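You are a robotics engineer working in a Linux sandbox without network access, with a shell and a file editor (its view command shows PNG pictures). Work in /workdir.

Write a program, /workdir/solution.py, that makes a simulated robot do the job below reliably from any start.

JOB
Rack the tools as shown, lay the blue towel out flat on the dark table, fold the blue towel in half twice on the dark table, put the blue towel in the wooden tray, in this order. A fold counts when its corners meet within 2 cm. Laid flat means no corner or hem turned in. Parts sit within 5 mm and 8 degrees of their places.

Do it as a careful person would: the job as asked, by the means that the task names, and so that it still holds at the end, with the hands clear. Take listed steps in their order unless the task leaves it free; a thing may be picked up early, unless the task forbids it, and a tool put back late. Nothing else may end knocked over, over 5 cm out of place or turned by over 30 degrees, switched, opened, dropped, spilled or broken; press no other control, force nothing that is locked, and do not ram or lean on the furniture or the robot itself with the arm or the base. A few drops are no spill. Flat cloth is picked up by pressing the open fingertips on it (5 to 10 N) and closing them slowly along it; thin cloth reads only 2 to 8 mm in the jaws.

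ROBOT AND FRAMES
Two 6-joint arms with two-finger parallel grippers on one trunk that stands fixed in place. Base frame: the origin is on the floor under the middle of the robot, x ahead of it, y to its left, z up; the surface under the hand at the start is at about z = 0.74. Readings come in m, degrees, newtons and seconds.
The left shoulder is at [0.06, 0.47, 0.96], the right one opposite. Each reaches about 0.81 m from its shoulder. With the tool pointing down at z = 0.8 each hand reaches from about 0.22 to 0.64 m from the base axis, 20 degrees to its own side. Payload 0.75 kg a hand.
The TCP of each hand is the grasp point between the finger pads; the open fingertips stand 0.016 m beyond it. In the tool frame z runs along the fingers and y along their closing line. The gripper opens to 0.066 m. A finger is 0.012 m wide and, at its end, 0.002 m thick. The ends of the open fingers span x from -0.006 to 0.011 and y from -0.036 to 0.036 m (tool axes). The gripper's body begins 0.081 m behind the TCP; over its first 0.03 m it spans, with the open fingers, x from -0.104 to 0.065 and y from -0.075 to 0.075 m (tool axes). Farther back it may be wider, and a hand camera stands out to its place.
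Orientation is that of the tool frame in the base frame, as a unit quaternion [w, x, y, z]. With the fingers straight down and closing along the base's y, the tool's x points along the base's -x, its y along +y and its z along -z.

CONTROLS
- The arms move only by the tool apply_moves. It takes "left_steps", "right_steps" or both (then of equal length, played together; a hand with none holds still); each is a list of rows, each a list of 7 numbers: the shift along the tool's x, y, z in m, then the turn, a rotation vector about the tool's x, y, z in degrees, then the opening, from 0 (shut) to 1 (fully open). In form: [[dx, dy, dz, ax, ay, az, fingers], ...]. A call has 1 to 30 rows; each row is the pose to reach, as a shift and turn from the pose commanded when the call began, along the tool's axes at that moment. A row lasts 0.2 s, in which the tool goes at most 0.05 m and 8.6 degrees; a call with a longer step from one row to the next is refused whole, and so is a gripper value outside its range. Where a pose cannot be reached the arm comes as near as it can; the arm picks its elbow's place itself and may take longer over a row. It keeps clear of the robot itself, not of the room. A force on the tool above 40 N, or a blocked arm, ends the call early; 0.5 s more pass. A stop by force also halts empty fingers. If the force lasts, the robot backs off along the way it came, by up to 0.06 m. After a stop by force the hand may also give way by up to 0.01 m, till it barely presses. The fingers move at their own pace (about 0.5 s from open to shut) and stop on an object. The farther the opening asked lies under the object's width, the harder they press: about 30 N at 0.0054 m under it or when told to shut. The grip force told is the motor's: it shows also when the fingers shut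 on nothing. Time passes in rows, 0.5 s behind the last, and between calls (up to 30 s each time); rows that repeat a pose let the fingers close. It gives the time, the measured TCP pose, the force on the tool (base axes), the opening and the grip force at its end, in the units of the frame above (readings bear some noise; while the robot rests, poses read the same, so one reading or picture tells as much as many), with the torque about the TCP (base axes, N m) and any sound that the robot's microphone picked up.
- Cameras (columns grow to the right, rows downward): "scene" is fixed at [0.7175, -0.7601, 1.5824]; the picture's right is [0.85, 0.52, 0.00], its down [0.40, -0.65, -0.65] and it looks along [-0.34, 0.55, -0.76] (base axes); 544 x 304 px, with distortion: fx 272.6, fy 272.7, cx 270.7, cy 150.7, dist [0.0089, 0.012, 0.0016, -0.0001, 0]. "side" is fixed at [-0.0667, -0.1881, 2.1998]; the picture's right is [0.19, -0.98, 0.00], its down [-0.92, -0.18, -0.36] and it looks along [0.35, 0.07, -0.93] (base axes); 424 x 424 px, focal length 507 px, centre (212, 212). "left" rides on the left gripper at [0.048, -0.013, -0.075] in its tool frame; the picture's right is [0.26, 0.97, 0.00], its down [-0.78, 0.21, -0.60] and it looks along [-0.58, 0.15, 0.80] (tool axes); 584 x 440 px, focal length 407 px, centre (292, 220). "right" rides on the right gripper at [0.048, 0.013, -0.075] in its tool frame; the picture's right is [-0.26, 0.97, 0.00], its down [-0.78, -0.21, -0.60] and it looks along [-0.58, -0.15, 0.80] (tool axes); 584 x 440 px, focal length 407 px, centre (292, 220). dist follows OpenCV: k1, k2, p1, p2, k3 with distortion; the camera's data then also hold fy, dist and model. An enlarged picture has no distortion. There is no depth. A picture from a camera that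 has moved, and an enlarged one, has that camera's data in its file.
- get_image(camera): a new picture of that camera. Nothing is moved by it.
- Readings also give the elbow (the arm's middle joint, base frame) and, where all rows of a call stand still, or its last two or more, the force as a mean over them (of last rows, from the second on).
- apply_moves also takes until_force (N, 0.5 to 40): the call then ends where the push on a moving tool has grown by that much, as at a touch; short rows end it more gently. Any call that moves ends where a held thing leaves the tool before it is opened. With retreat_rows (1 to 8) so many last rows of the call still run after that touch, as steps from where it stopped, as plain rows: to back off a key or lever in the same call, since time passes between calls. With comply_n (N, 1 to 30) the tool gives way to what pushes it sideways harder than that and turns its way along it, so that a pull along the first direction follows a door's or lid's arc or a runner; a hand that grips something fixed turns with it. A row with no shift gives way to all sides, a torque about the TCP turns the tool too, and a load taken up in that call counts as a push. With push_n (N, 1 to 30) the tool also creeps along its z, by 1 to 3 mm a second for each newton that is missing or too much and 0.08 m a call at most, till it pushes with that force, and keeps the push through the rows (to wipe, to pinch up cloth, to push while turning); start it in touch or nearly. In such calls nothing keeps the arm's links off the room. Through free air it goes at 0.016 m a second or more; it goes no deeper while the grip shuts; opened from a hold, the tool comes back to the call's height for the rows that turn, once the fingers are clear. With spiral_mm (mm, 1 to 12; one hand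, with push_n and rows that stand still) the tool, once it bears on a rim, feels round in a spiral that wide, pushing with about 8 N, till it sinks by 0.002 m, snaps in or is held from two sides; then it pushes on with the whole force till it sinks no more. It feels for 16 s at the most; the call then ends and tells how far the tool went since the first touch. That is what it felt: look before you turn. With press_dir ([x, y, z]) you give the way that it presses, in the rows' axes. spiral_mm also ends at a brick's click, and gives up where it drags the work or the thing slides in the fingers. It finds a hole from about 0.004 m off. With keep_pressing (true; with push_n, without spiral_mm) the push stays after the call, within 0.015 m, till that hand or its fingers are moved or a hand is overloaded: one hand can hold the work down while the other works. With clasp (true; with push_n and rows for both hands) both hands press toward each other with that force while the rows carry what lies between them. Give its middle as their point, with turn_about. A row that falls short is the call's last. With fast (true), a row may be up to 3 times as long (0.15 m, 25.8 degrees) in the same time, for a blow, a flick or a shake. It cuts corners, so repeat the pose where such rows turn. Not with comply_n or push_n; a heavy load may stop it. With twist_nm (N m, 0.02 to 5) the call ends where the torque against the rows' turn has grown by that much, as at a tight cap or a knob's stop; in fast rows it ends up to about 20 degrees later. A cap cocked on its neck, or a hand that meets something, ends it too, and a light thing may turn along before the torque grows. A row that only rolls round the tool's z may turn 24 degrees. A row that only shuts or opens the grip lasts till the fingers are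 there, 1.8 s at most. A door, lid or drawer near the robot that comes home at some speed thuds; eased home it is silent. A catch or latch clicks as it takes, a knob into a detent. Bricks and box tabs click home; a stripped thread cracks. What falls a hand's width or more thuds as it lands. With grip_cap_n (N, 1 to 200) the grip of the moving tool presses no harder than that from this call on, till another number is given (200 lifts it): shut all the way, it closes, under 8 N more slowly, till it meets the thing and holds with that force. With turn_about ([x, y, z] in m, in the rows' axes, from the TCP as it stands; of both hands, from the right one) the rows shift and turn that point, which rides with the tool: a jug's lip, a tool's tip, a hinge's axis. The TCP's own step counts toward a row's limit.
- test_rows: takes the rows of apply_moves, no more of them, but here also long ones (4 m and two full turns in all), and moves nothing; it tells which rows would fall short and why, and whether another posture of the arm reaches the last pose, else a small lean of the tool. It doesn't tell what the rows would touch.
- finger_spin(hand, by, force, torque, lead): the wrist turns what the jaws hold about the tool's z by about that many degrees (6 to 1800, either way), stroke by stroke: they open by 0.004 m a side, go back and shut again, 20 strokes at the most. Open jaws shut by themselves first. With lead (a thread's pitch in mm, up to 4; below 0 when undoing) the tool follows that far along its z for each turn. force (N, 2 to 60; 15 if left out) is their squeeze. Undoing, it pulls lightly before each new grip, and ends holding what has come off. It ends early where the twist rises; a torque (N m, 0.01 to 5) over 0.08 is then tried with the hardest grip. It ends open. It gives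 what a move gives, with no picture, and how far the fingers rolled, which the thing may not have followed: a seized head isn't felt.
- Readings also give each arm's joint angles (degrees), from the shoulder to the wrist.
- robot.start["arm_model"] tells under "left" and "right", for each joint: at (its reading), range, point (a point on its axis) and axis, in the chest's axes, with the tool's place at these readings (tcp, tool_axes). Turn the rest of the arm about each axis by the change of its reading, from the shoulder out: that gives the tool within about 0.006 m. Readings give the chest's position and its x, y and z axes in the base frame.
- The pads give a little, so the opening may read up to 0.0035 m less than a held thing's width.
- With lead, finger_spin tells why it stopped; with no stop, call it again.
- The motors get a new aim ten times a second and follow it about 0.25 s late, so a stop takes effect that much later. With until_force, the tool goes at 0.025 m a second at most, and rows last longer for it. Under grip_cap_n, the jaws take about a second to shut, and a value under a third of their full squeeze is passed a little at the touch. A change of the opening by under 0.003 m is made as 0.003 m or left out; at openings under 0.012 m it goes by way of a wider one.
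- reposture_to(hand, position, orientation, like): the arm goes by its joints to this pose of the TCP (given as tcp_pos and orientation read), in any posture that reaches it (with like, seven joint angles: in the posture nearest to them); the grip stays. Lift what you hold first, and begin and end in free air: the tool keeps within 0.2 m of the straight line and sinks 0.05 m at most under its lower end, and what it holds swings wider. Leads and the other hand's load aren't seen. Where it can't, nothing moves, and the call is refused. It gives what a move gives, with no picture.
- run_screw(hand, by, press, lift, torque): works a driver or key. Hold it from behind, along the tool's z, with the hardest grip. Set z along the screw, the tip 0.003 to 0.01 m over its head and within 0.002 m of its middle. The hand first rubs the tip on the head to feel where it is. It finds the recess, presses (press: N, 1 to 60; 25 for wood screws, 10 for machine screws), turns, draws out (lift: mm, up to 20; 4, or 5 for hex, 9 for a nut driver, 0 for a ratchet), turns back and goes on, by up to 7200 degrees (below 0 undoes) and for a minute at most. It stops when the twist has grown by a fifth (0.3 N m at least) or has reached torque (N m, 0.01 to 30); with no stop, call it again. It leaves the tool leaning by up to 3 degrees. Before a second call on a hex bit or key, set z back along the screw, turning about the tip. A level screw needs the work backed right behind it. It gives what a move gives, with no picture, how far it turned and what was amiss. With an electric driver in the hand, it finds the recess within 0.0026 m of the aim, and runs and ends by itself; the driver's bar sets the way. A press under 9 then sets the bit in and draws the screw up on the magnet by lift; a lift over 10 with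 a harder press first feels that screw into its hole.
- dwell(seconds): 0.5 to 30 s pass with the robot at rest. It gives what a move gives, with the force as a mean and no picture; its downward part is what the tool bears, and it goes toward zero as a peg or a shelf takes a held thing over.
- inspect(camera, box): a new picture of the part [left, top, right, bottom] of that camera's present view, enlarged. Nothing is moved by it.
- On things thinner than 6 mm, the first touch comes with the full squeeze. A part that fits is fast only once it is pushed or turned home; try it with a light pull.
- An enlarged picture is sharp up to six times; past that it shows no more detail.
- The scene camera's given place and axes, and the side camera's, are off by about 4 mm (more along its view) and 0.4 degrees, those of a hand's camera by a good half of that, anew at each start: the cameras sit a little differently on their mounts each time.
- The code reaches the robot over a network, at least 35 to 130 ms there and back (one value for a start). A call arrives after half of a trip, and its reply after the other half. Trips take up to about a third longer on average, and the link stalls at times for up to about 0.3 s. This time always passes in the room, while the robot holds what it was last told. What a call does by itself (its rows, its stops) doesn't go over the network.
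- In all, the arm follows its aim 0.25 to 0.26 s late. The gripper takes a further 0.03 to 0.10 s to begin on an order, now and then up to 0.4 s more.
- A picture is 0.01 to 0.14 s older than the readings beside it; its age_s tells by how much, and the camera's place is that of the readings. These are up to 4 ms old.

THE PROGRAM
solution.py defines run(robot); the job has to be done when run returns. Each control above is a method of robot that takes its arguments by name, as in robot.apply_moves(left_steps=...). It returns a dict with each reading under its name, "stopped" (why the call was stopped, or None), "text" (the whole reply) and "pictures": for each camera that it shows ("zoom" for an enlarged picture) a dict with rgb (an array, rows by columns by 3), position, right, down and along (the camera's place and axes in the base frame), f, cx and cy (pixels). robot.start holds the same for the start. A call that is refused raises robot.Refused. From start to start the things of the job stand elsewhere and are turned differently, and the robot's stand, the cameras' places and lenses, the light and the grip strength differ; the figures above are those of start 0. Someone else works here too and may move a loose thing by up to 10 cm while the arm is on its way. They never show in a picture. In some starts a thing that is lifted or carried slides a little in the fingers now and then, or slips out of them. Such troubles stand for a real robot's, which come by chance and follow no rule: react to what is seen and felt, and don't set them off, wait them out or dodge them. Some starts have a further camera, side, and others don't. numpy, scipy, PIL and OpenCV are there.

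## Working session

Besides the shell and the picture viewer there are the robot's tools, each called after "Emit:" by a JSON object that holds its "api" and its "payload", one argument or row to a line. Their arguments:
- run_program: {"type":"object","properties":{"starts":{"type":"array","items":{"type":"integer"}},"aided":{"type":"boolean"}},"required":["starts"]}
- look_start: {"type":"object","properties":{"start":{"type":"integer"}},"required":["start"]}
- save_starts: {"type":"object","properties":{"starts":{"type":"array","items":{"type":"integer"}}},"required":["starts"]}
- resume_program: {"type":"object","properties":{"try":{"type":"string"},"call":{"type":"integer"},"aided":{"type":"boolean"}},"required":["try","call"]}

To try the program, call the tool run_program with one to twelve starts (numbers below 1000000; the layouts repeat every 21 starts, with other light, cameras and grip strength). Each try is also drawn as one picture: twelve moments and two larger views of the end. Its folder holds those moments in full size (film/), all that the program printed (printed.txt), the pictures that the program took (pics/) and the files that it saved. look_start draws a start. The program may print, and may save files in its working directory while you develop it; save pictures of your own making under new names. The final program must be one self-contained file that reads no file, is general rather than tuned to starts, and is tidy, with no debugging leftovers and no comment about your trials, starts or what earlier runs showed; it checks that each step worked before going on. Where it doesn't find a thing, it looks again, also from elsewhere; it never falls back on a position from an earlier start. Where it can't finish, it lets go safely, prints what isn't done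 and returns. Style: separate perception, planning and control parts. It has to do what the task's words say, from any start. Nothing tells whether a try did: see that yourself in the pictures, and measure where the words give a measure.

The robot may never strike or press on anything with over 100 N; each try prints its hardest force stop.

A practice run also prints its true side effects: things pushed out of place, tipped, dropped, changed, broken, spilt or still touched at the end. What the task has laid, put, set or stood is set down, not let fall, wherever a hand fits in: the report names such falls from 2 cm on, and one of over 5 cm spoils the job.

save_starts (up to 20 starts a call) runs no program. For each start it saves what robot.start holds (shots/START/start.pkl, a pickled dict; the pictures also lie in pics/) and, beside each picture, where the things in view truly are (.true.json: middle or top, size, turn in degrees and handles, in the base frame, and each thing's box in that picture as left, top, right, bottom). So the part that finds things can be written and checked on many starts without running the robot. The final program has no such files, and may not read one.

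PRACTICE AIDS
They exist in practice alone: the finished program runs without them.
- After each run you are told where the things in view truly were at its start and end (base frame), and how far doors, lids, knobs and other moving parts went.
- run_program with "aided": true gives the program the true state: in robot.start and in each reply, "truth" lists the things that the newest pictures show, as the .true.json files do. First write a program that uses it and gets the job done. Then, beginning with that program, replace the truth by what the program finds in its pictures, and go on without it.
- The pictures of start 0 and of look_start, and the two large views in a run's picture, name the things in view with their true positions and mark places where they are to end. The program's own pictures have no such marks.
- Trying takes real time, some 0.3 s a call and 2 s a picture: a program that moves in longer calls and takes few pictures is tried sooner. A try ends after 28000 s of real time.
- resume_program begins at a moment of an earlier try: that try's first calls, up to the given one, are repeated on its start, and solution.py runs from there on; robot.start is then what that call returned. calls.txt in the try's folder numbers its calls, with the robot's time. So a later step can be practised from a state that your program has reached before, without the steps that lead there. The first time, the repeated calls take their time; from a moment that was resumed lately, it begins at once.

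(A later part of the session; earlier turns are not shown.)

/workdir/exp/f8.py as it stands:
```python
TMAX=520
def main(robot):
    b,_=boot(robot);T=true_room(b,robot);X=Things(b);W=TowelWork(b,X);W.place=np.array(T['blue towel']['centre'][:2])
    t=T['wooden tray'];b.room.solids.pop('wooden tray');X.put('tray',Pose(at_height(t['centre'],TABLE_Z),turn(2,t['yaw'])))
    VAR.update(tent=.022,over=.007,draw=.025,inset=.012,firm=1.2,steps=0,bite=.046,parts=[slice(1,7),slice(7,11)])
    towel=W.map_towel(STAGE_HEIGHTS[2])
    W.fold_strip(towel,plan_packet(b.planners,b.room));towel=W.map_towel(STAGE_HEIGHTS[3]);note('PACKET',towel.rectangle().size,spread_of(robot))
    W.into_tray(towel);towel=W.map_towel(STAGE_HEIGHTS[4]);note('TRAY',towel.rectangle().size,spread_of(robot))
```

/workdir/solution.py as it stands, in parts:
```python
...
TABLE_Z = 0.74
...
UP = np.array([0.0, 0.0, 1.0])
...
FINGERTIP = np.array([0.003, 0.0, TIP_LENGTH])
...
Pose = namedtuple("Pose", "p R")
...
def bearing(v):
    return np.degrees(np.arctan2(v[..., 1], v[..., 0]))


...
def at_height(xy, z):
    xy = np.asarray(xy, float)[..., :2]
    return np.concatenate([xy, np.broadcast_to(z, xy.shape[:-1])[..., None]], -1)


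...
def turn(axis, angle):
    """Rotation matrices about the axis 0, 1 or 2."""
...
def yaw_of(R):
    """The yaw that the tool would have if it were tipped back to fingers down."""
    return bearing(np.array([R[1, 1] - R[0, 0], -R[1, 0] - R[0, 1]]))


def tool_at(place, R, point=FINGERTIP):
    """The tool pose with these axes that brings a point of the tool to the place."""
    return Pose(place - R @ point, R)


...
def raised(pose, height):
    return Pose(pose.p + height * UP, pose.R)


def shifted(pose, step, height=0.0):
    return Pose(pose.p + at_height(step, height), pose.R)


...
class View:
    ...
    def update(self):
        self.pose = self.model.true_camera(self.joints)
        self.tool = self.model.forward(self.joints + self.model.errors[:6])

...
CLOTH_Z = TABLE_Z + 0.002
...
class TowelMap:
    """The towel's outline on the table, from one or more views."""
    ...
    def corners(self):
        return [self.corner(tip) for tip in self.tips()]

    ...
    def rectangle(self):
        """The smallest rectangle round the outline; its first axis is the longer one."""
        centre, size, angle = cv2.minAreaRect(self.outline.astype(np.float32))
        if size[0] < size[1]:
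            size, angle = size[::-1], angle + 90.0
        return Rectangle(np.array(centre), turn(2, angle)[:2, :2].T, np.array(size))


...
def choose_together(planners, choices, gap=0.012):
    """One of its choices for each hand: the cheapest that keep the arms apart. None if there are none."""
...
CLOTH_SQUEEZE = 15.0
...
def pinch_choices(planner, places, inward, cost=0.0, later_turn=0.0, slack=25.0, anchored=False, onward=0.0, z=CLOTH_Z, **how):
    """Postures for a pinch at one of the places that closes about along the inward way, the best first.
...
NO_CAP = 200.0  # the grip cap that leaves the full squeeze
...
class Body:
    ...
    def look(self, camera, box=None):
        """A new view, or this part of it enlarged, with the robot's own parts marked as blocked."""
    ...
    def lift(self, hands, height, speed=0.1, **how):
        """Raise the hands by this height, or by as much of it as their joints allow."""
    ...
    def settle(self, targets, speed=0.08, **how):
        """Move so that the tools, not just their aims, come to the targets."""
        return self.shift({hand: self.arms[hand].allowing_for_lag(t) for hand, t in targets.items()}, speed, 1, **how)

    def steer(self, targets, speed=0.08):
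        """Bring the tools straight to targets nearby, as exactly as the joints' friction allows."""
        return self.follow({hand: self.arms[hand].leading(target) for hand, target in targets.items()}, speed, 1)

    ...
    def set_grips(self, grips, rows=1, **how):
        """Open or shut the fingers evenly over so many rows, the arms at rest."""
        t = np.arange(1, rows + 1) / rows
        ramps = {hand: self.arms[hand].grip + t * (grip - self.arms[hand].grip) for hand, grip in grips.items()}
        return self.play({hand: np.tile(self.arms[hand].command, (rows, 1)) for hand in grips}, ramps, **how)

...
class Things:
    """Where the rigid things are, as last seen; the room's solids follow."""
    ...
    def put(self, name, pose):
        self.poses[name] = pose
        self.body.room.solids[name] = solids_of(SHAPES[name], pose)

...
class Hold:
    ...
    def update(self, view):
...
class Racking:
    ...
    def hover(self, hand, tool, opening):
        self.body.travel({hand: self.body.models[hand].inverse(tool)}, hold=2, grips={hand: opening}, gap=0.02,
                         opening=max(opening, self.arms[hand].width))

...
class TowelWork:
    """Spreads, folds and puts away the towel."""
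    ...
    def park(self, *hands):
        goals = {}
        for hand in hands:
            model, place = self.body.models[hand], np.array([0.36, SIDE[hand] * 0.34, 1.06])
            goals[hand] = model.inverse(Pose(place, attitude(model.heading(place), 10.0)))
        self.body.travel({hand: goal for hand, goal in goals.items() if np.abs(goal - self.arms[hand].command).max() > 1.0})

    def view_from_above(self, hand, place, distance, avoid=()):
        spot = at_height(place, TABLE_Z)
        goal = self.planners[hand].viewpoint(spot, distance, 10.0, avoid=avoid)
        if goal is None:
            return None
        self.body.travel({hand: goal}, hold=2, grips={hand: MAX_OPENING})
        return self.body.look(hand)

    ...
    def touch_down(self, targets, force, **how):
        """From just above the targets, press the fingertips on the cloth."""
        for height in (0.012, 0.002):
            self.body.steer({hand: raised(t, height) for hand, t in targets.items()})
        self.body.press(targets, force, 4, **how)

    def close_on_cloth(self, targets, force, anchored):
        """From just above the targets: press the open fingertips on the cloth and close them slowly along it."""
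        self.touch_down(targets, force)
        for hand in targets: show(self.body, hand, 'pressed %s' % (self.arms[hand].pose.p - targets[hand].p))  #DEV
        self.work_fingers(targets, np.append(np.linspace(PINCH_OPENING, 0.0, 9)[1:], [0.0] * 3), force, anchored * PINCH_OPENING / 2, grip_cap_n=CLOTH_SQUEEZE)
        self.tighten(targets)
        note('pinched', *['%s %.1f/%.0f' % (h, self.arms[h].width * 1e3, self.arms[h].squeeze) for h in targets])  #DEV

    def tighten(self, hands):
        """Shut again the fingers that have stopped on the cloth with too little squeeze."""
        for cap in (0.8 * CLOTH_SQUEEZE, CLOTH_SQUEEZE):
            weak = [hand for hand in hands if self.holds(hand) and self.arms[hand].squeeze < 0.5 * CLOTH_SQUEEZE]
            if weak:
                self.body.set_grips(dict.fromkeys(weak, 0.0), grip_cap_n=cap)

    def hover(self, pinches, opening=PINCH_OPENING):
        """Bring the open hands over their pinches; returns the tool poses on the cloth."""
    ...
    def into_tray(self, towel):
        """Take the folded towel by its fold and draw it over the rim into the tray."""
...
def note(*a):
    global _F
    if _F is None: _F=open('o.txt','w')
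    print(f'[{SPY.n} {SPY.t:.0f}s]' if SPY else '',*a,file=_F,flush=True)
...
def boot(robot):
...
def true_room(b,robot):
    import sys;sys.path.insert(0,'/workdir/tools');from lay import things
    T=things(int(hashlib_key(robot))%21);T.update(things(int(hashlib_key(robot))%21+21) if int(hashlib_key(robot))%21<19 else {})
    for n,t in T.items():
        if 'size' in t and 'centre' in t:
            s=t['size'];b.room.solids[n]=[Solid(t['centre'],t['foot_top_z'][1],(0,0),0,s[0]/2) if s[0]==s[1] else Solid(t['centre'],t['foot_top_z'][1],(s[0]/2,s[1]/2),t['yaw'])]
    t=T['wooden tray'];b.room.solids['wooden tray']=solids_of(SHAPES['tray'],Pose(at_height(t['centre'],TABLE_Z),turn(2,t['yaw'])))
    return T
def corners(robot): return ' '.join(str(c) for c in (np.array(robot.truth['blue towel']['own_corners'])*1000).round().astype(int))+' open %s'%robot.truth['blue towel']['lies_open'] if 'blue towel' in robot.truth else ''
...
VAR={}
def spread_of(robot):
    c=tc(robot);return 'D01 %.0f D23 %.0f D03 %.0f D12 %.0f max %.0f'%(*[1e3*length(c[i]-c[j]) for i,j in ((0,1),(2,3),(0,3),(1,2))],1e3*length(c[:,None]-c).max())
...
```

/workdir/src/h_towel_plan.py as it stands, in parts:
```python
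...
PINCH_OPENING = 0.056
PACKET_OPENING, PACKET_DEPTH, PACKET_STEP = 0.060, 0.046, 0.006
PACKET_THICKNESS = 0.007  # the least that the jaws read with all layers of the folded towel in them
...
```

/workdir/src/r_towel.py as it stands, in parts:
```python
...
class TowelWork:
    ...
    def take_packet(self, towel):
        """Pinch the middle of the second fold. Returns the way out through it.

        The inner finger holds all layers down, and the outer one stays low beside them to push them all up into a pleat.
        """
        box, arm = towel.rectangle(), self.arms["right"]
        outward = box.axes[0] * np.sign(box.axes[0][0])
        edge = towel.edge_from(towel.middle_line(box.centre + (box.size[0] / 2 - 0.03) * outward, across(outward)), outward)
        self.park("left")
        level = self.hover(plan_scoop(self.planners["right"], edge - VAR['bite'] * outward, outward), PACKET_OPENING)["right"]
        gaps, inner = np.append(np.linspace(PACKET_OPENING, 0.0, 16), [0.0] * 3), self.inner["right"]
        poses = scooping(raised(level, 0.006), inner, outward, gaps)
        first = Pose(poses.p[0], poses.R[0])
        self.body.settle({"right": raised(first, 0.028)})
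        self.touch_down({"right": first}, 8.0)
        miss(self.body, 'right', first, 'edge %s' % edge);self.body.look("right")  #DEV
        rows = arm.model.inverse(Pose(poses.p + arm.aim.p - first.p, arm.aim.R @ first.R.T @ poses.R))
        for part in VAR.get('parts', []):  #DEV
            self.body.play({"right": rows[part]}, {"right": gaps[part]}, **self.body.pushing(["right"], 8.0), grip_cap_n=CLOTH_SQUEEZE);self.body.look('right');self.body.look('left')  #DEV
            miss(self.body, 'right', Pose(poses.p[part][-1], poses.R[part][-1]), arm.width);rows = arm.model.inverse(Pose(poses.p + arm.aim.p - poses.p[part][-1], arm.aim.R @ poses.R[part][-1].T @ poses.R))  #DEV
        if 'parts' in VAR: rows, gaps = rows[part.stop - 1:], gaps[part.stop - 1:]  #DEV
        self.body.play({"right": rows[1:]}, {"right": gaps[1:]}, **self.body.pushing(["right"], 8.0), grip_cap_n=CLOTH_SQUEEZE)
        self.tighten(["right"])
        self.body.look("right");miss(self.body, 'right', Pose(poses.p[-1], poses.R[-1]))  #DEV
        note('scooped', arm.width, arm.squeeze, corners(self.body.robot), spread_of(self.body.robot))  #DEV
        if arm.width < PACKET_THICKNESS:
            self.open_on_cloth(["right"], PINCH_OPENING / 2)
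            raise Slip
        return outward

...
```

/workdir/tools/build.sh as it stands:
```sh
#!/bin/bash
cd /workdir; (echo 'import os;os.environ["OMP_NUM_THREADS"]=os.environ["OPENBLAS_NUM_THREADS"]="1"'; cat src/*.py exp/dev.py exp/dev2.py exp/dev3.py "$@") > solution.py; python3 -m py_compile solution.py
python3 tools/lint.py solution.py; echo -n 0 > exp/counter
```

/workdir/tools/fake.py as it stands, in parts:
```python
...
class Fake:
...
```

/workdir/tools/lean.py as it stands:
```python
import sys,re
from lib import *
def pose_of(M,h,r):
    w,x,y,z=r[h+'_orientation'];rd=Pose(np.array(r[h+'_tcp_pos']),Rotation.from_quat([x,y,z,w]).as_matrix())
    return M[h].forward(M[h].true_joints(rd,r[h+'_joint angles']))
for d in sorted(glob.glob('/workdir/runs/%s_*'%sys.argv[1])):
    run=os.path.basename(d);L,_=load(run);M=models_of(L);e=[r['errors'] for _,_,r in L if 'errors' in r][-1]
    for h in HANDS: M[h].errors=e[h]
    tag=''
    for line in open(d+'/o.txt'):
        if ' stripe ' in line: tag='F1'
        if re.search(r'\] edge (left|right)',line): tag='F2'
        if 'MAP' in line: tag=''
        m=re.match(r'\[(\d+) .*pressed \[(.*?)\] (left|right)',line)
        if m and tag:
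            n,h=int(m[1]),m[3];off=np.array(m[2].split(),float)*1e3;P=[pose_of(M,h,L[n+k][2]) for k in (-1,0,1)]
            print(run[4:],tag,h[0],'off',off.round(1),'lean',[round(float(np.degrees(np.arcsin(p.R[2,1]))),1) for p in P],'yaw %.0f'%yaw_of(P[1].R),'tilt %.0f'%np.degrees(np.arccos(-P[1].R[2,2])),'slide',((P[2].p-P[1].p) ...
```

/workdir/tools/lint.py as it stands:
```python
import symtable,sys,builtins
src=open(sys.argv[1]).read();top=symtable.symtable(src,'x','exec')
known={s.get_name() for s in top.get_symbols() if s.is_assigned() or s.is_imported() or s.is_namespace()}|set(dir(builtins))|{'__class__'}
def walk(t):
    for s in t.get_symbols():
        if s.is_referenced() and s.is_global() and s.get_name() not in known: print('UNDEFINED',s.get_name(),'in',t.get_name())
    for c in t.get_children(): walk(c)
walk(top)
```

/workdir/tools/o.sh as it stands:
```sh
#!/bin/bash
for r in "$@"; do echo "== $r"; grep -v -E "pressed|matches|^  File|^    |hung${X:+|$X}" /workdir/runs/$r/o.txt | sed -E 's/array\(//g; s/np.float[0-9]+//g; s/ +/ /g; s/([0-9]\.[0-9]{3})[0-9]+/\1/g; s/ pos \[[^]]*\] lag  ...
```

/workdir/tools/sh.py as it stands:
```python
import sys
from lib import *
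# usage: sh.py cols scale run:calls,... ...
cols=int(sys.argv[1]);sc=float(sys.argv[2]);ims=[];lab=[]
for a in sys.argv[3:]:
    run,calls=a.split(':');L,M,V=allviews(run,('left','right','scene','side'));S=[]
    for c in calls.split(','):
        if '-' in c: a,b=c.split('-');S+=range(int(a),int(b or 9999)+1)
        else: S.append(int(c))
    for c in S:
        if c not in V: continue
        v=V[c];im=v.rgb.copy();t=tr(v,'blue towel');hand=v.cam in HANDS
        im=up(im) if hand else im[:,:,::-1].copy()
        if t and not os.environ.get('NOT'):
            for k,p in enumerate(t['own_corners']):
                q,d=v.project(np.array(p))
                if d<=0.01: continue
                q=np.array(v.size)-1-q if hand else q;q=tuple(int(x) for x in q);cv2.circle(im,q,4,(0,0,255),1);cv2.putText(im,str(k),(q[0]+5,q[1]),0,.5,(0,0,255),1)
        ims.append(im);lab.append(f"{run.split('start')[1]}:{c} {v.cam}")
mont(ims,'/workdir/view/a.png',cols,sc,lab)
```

View /workdir/view/a.png

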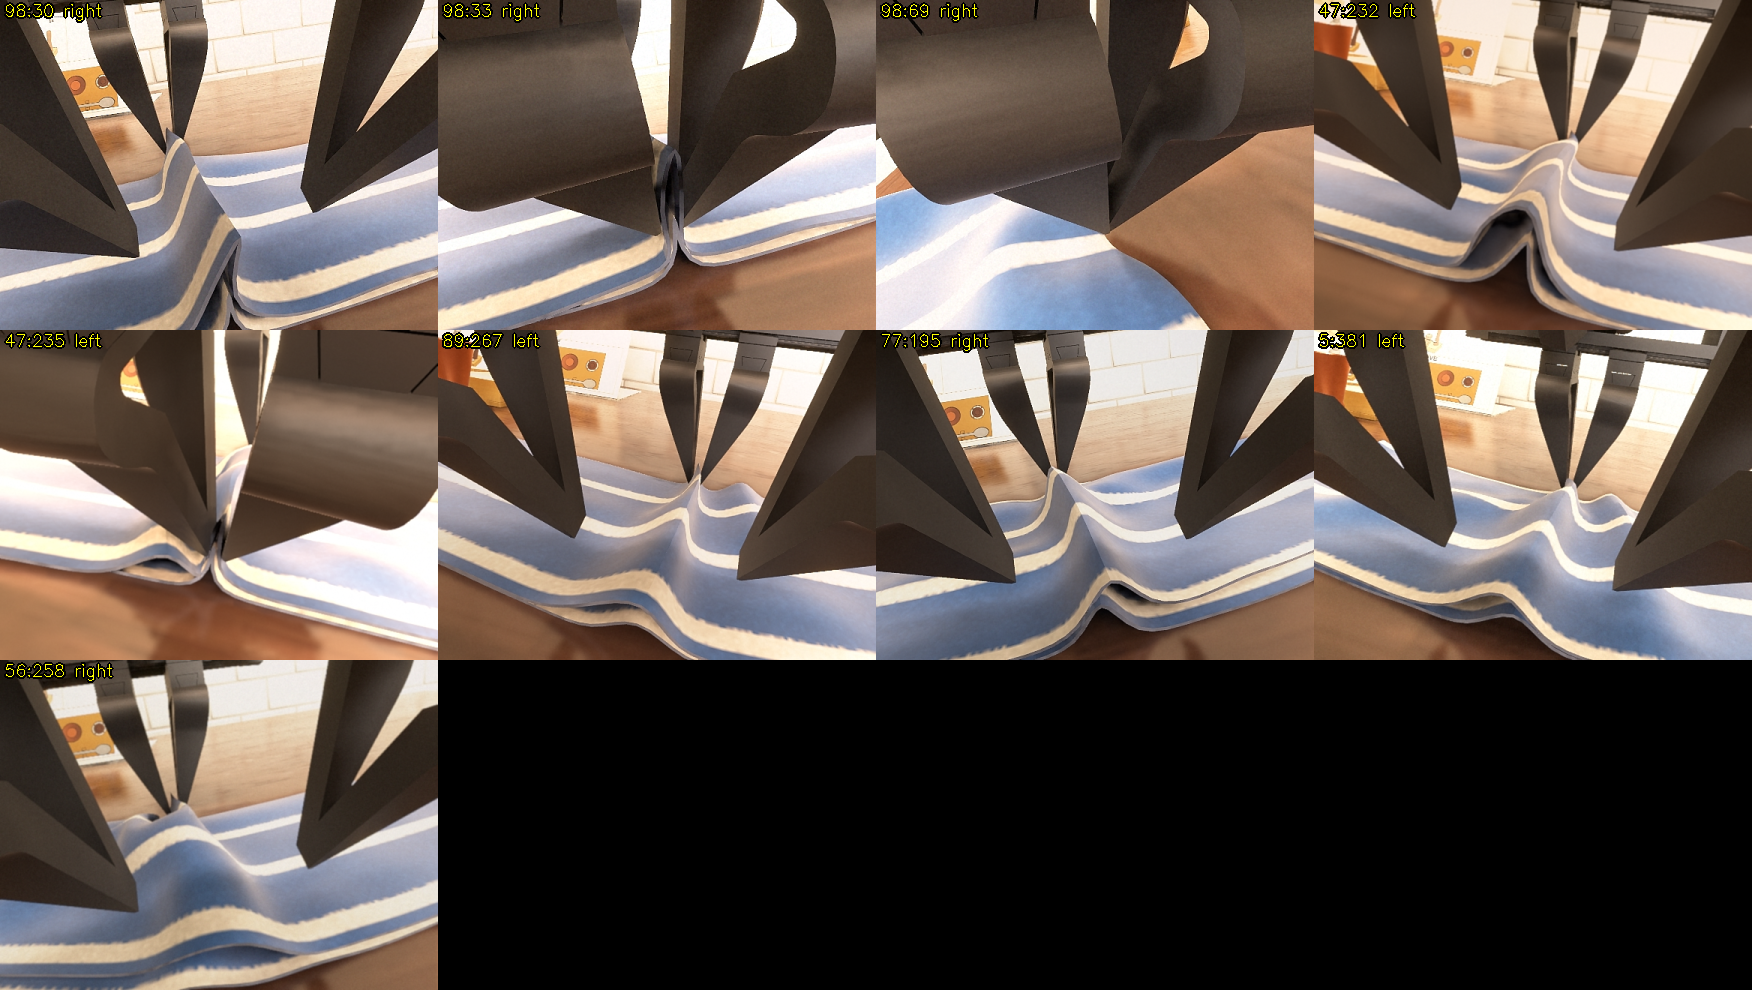

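```bash
cd /workdir; sed -i 's/PACKET_STEP = 0.060, 0.046, 0.006/PACKET_STEP = 0.060, 0.046, 0.002/' src/h_towel_plan.py; sed -i 's/VAR.update(.*/VAR.update(tent=.018,over=.013,draw=.04,inset=.012,firm=1.2,steps=0,bite=.046,parts=[slice(1,7),slice(7,11)])/' exp/f8.py; sed -i 's/poses = scooping(raised(level, 0.006)/poses = scooping(raised(level, 0.004)/; s/        miss(self.body, near, raised(surface, VAR\[.over.\]))  #DEV/        miss(self.body, near, raised(surface, VAR["over"]));self.body.look(near)  #DEV/' src/r_towel.py; tools/build.sh exp/f8.py
```

```text
(no output)
```

Emit:
{"api": "resume_program", "payload": {
  "try": "051_start98",
  "call": 142,
  "aided": true
}}

```text
start 98: the program ran to its end; ended at 360 s after 82 calls; force stops 0; side effects: none; picture: runs/054_start98/film.png
truly, at the start (base frame, m): tool stand middle [0.61, 0.401, 0.766], turned 94.0 degrees; small shaker middle [0.394, 0.551, 0.789], turned 128.0 degrees; copper jigger middle [0.361, 0.415, 0.776], turned -30.0 degrees; walnut muddler middle [0.629, 0.554, 0.816], turned -174.0 degrees; short bar spoon middle [0.285, 0.377, 0.757], turned -90.0 degrees; strainer top middle [0.457, 0.412, 0.764], turned -64.0 degrees; shaker cap middle [0.456, 0.268, 0.751], turned 134.0 degrees; blue towel middle [0.626, -0.236, 0.76], its own corners [[0.63, -0.317, 0.744], [0.729, -0.297, 0.741], [0.647, -0.232, 0.798], [0.505, -0.258, 0.741]], 23% lying open; dark table top [0.63, 0.1, 0.74], turned -90.0 degrees; wooden tray top [0.372, -0.237, 0.746], turned -88.0 degrees; wooden tray middle [0.372, -0.237, 0.755], turned -88.0 degrees; spoon rest middle [0.285, 0.382, 0.748], turned -90.0 degrees
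truly, at the end (base frame, m): tool stand middle [0.61, 0.401, 0.766], turned 94.0 degrees; small shaker middle [0.394, 0.551, 0.789], turned 128.0 degrees; copper jigger middle [0.361, 0.415, 0.776], turned -30.0 degrees; walnut muddler middle [0.629, 0.554, 0.816], turned -174.0 degrees; short bar spoon middle [0.285, 0.377, 0.757], turned -90.0 degrees; strainer top middle [0.457, 0.412, 0.764], turned -64.0 degrees; shaker cap middle [0.505, 0.522, 0.751], turned 135.0 degrees; blue towel middle [0.383, -0.211, 0.755], its own corners [[0.318, -0.167, 0.749], [0.32, -0.098, 0.775], [0.503, -0.095, 0.746], [0.32, -0.15, 0.747]], 36% lying open; dark table top [0.63, 0.1, 0.74], turned -90.0 degrees; wooden tray top [0.372, -0.237, 0.746], turned -88.0 degrees; wooden tray middle [0.372, -0.237, 0.755], turned -88.0 degrees
wall 305 cpu 3
```

```bash
cd /workdir; r=$(ls -t runs | head -1); W=200 tools/o.sh $r; cd tools; python lean.py ${r%%_*} | cut -c1-170; ls ../runs/$r/pics | grep png | tr '\n' ' '
```

```text
== 054_start98
[12 251s] MAP 3 share .499 misfit .009 un 11.13 [.384 .143] [.4 .3 .9] [293 272 743] [299 270] [299 -103] [302 -98 752] open .54
[15 260s] edge L [.426 .083] [.286 .082 ] [0 33] [1 1]
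[19 265s] surface -.001
~ L 4.9/10 [27 276s] gathered [308 257 743] [312 255] [315 -95] [318 -89 752] open .47 D01 5 D23 12 D03 346 D12 350 max 352
[30 280s] tent [313 241 743] [319 239] [329 -73] [333 -67 752] open .45 D01 7 D23 12 D03 309 D12 312 max 314
[31 281s] miss [-.8 1.2 -.1] [-.1 -0. -.2] F [-2. -9. 2.] 
[34 285s] gathered .006 14.2 [.398 .086] [.109 .002] [309 229 743] [314 227] [326 -65] [329 -59 752] open .43 D01 6 D23 13 D03 289 D12 292 max 294
[42 299s] down [306 -92 745] [307 -83 743] [306 -86] [310 -88] open .24 [[449. 54.] [449. -55.]]
[53 319s] MAP 3 share .255 misfit .010 un 16.55 [.201 .141] [.3 .3 .4 .9 4.0] [306 -92 745] [308 -85 743] [307 -88] [310 -89] open .27
[53 319s] PACKET [.201 .141] D01 8 D23 3 D03 6 D12 3 max 8
[55 324s] again tray 1.01
[55 324s] tray est-true [-8.2 -.5 0. ] tilt .0/0
[60 332s] miss [2.1 2.7 -.3] [.8 -.4 -.6] F [-5. -4. 6.] edge [.484 -.004]
[64 334s] miss [7.7 4.9 -.3] [1.6 -1.2 -1.1] F [6. 6. 8.] .035
[65 336s] ! {'stopped': 'stopped in row 4 R hand: the held thing L the tool; the commanded pose is now the measured one'}
[67 336s] miss [8.2 3.2 .1] [1.5 -1.3 -.6] F [2. 2. 2.] .019
[69 339s] miss [14.8 5.4 -.4] [2.5 -2.1 -1.3] F [-1. -2. 9.] 
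[69 339s] scooped .012 14.9 [329 -96 746] [320 -83 743] [318 -86] [322 -87] open .25 D01 16 D23 4 D03 12 D12 4 max 16
[73 347s] tray .011 [343 -4 774] [352 -6] [461 36] [357 -9 758] open .15 D01 34 D23 115 D03 22 D12 117 max 129
[76 353s] tray [318 -167 749] [320 -98 775] [503 -95 746] [320 -150 747] open .35 D01 74 D23 191 D03 17 D12 185 max 199
[82 360s] MAP 2 share .315 misfit .095 un 15.21 [.229 .219] [1.4 .4 1.5 2.1] [318 -167 749] [320 -98 775] [503 -95 746] [320 -150 747] open .36
[82 360s] TRAY [.229 .219] D01 74 D23 191 D03 17 D12 185 max 199
start98 F2 l off [ 0.4 -0.9 -2.7] lean [-0.1, -0.4, -0.5] yaw 1 tilt 0 slide [ 1.3 -1.7 -0.1] w 4.9 tq -0.51
173_left.png 176_right.png 178_right.png 181_left.png 182_right.png 186_right.png 203_left.png 206_right.png 208_right.png 210_right.png 215_scene.png 219_scene.png 226_left.png 227_right.png 231_right.png 233_right.png 239_right.png 241_right.png 242_left.png 245_right.png 246_left.png 248_right.png 252_scene.png 255_scene.png 260_left.png 261_right.png 
```

```bash
cd /workdir/tools; rm -f ../view/a.png; python sh.py 4 .75 054_start98:30,32,34,61,63,66,69,73,76; cd ..; python - <<'EOF'
import cv2,glob,numpy as np
a=cv2.imread('view/a.png');print(a.shape)
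EOF
```

```text
(990, 1752, 3)
```

View /workdir/view/a.png

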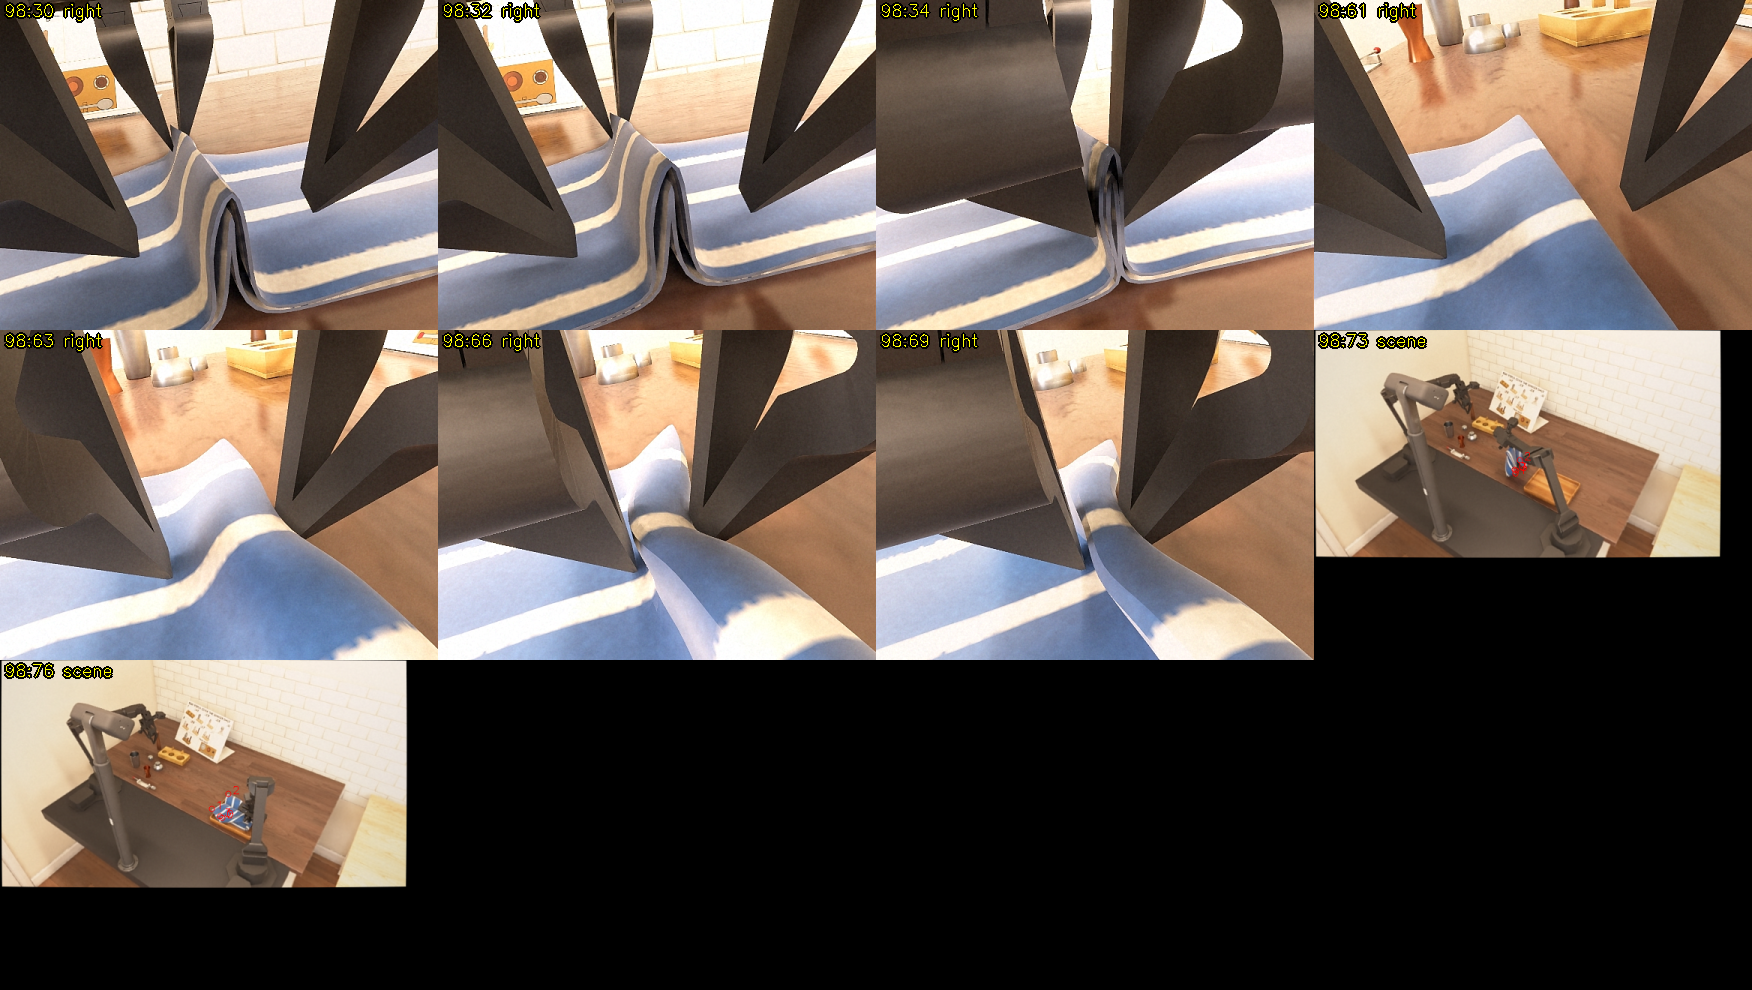

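```bash
cd /workdir; cat > exp/f9.py <<'EOF'
TMAX=520
def take(W,edge,outward):
    b=W.body;arm=W.arms['right'];r=b.robot
    def st(tag,look='right'):
        b.look(look);note(tag,'w %.1f/%.0f'%(arm.width*1e3,arm.squeeze),'tip %s'%((arm.fingertip-at_height(edge,TABLE_Z))*1e3).round(),corners(r),spread_of(r))
    ch={'left':pinch_choices(W.planners['left'],edge-.15*outward,outward,slack=90.,other=False),'right':pinch_choices(W.planners['right'],edge-VAR['mid']*outward,-outward,slack=0.,other=False)}
    found=choose_together(W.planners,ch,.035)
    T=W.hover(found);note([round(np.degrees(np.arccos(-t.R[2,2]))) for t in T.values()],[round(yaw_of(t.R)) for t in T.values()])
    b.set_grips({'left':.02},grip_cap_n=NO_CAP)
    b.settle({h:raised(t,.028) for h,t in T.items()})
    W.touch_down({'left':raised(T['left'],.003)},8.,keep_pressing=True)
    t=T['right'];t=tool_at(t.p+t.R@FINGERTIP+.003*UP,turn(2,bearing(outward))@turn(1,VAR['lean'])@turn(2,-bearing(outward))@t.R)
    W.close_on_cloth({'right':t},VAR['F'],False);st('first')
    low=arm.pose;low=Pose(low.p,T['right'].R);low=tool_at(arm.fingertip,T['right'].R)
    b.steer({'right':shifted(low,-VAR['back']*outward,VAR['up'])},.04);st('up')
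    b.set_grips({'right':VAR['open']},3,grip_cap_n=NO_CAP);st('open')
    b.steer({'right':shifted(low,-VAR['back2']*outward,VAR['over'])},.04);st('down')
    b.set_grips({'right':0.},5,grip_cap_n=CLOTH_SQUEEZE);W.tighten(['right']);st('face')
    b.lift(['left'],.09);W.park('left')
    return outward
def main(robot):
    b,_=boot(robot);T=true_room(b,robot);X=Things(b);W=TowelWork(b,X);W.place=np.array(T['blue towel']['centre'][:2])
    t=T['wooden tray'];b.room.solids.pop('wooden tray');X.put('tray',Pose(at_height(t['centre'],TABLE_Z),turn(2,t['yaw'])));X.sight_again=lambda n:True
    VAR.update(mid=.026,lean=2.,F=5.,back=.018,up=.027,open=.032,back2=.020,over=.010,tray=((-.25,.19),(-.20,.15),(-.12,.085),(-.05,.05),(.055,.028)))
    W.take_packet=lambda towel:take(W,np.array([.484,-.004]),np.array([1.,0.]))
    W.into_tray(None);W.place=np.array(t['centre'][:2]);v=W.view_from_above('right',W.place,.35);note('TRAY',TowelMap([v],CLOTH_Z+.009).rectangle().size,corners(robot),spread_of(robot))
EOF
tools/build.sh exp/f9.py; cat > tools/fk.py <<'EOF'
import sys,os,traceback
from fake import Fake
import numpy as np
n=int(sys.argv[1]);d=f'/tmp/smoke_start{n}';os.makedirs(d,exist_ok=True);os.chdir(d)
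g={'__name__':'sol'};exec(compile(open('/workdir/solution.py').read(),'solution.py','exec'),g)
F=Fake(n%21);g['told']=g['corners']=g['spread_of']=g['corners_now']=lambda *r:'';g['boot']=lambda r:(g['Body'](r),None);g['note']=lambda *a:print(*a)
g['TowelWork'].holds=lambda s,h:s.arms[h].grip==0
try: g['main'](F)
except Exception: print(traceback.format_exc()[-600:])
EOF
cd tools; python fk.py 98 2>&1 | cut -c1-200 | head -40
```

```text
tray 
[30, 36] [-72, 90]
pressed [-0.0006  0.0014  0.0021] right pos [458.  -13.9 761.8] lag [ 0. -0.  3.] F [0 0 0] w 0.056 0
pinched right 4.0/0
first w 4.0/0 tip [-27.  -3.   7.]  
up w 4.0/0 tip [-44.  -3.  47.]  
open w 32.0/0 tip [-44.  -3.  47.]  
down w 32.0/0 tip [-48.  -4.   4.]  
face w 4.0/0 tip [-48.  -4.   4.]  
tray 0.004  
tray  
TRAY [0.1847 0.1345]  
```

```bash
cd /workdir; ls; wc -l src/*.py exp/dev*.py exp/f9.py; cat exp/f9.py
```

```text
__pycache__
cal
exp
pics
runs
shots
solution.py
src
src_042
src_045
src_046
src_049
src_050
src_051
start0
tools
view
   302 src/a_geometry.py
   224 src/b_views.py
   117 src/c_things.py
   190 src/d_thing_sight.py
   254 src/e_towel_sight.py
   174 src/g_planning.py
   184 src/h_towel_plan.py
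    96 src/i_rack_plan.py
   274 src/m_control.py
   105 src/p_survey.py
   261 src/q_rack.py
   535 src/r_towel.py
    54 exp/dev.py
     9 exp/dev2.py
    74 exp/dev3.py
    26 exp/f9.py
  2879 total
TMAX=520
def take(W,edge,outward):
    b=W.body;arm=W.arms['right'];r=b.robot
    def st(tag,look='right'):
        b.look(look);note(tag,'w %.1f/%.0f'%(arm.width*1e3,arm.squeeze),'tip %s'%((arm.fingertip-at_height(edge,TABLE_Z))*1e3).round(),corners(r),spread_of(r))
    ch={'left':pinch_choices(W.planners['left'],edge-.15*outward,outward,slack=90.,other=False),'right':pinch_choices(W.planners['right'],edge-VAR['mid']*outward,-outward,slack=0.,other=False)}
    found=choose_together(W.planners,ch,.035)
    T=W.hover(found);note([round(np.degrees(np.arccos(-t.R[2,2]))) for t in T.values()],[round(yaw_of(t.R)) for t in T.values()])
    b.set_grips({'left':.02},grip_cap_n=NO_CAP)
    b.settle({h:raised(t,.028) for h,t in T.items()})
    W.touch_down({'left':raised(T['left'],.003)},8.,keep_pressing=True)
    t=T['right'];t=tool_at(t.p+t.R@FINGERTIP+.003*UP,turn(2,bearing(outward))@turn(1,VAR['lean'])@turn(2,-bearing(outward))@t.R)
    W.close_on_cloth({'right':t},VAR['F'],False);st('first')
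    low=arm.pose;low=Pose(low.p,T['right'].R);low=tool_at(arm.fingertip,T['right'].R)
    b.steer({'right':shifted(low,-VAR['back']*outward,VAR['up'])},.04);st('up')
    b.set_grips({'right':VAR['open']},3,grip_cap_n=NO_CAP);st('open')
    b.steer({'right':shifted(low,-VAR['back2']*outward,VAR['over'])},.04);st('down')
    b.set_grips({'right':0.},5,grip_cap_n=CLOTH_SQUEEZE);W.tighten(['right']);st('face')
    b.lift(['left'],.09);W.park('left')
    return outward
def main(robot):
    b,_=boot(robot);T=true_room(b,robot);X=Things(b);W=TowelWork(b,X);W.place=np.array(T['blue towel']['centre'][:2])
    t=T['wooden tray'];b.room.solids.pop('wooden tray');X.put('tray',Pose(at_height(t['centre'],TABLE_Z),turn(2,t['yaw'])));X.sight_again=lambda n:True
    VAR.update(mid=.026,lean=2.,F=5.,back=.018,up=.027,open=.032,back2=.020,over=.010,tray=((-.25,.19),(-.20,.15),(-.12,.085),(-.05,.05),(.055,.028)))
    W.take_packet=lambda towel:take(W,np.array([.484,-.004]),np.array([1.,0.]))
    W.into_tray(None);W.place=np.array(t['centre'][:2]);v=W.view_from_above('right',W.place,.35);note('TRAY',TowelMap([v],CLOTH_Z+.009).rectangle().size,corners(robot),spread_of(robot))
```

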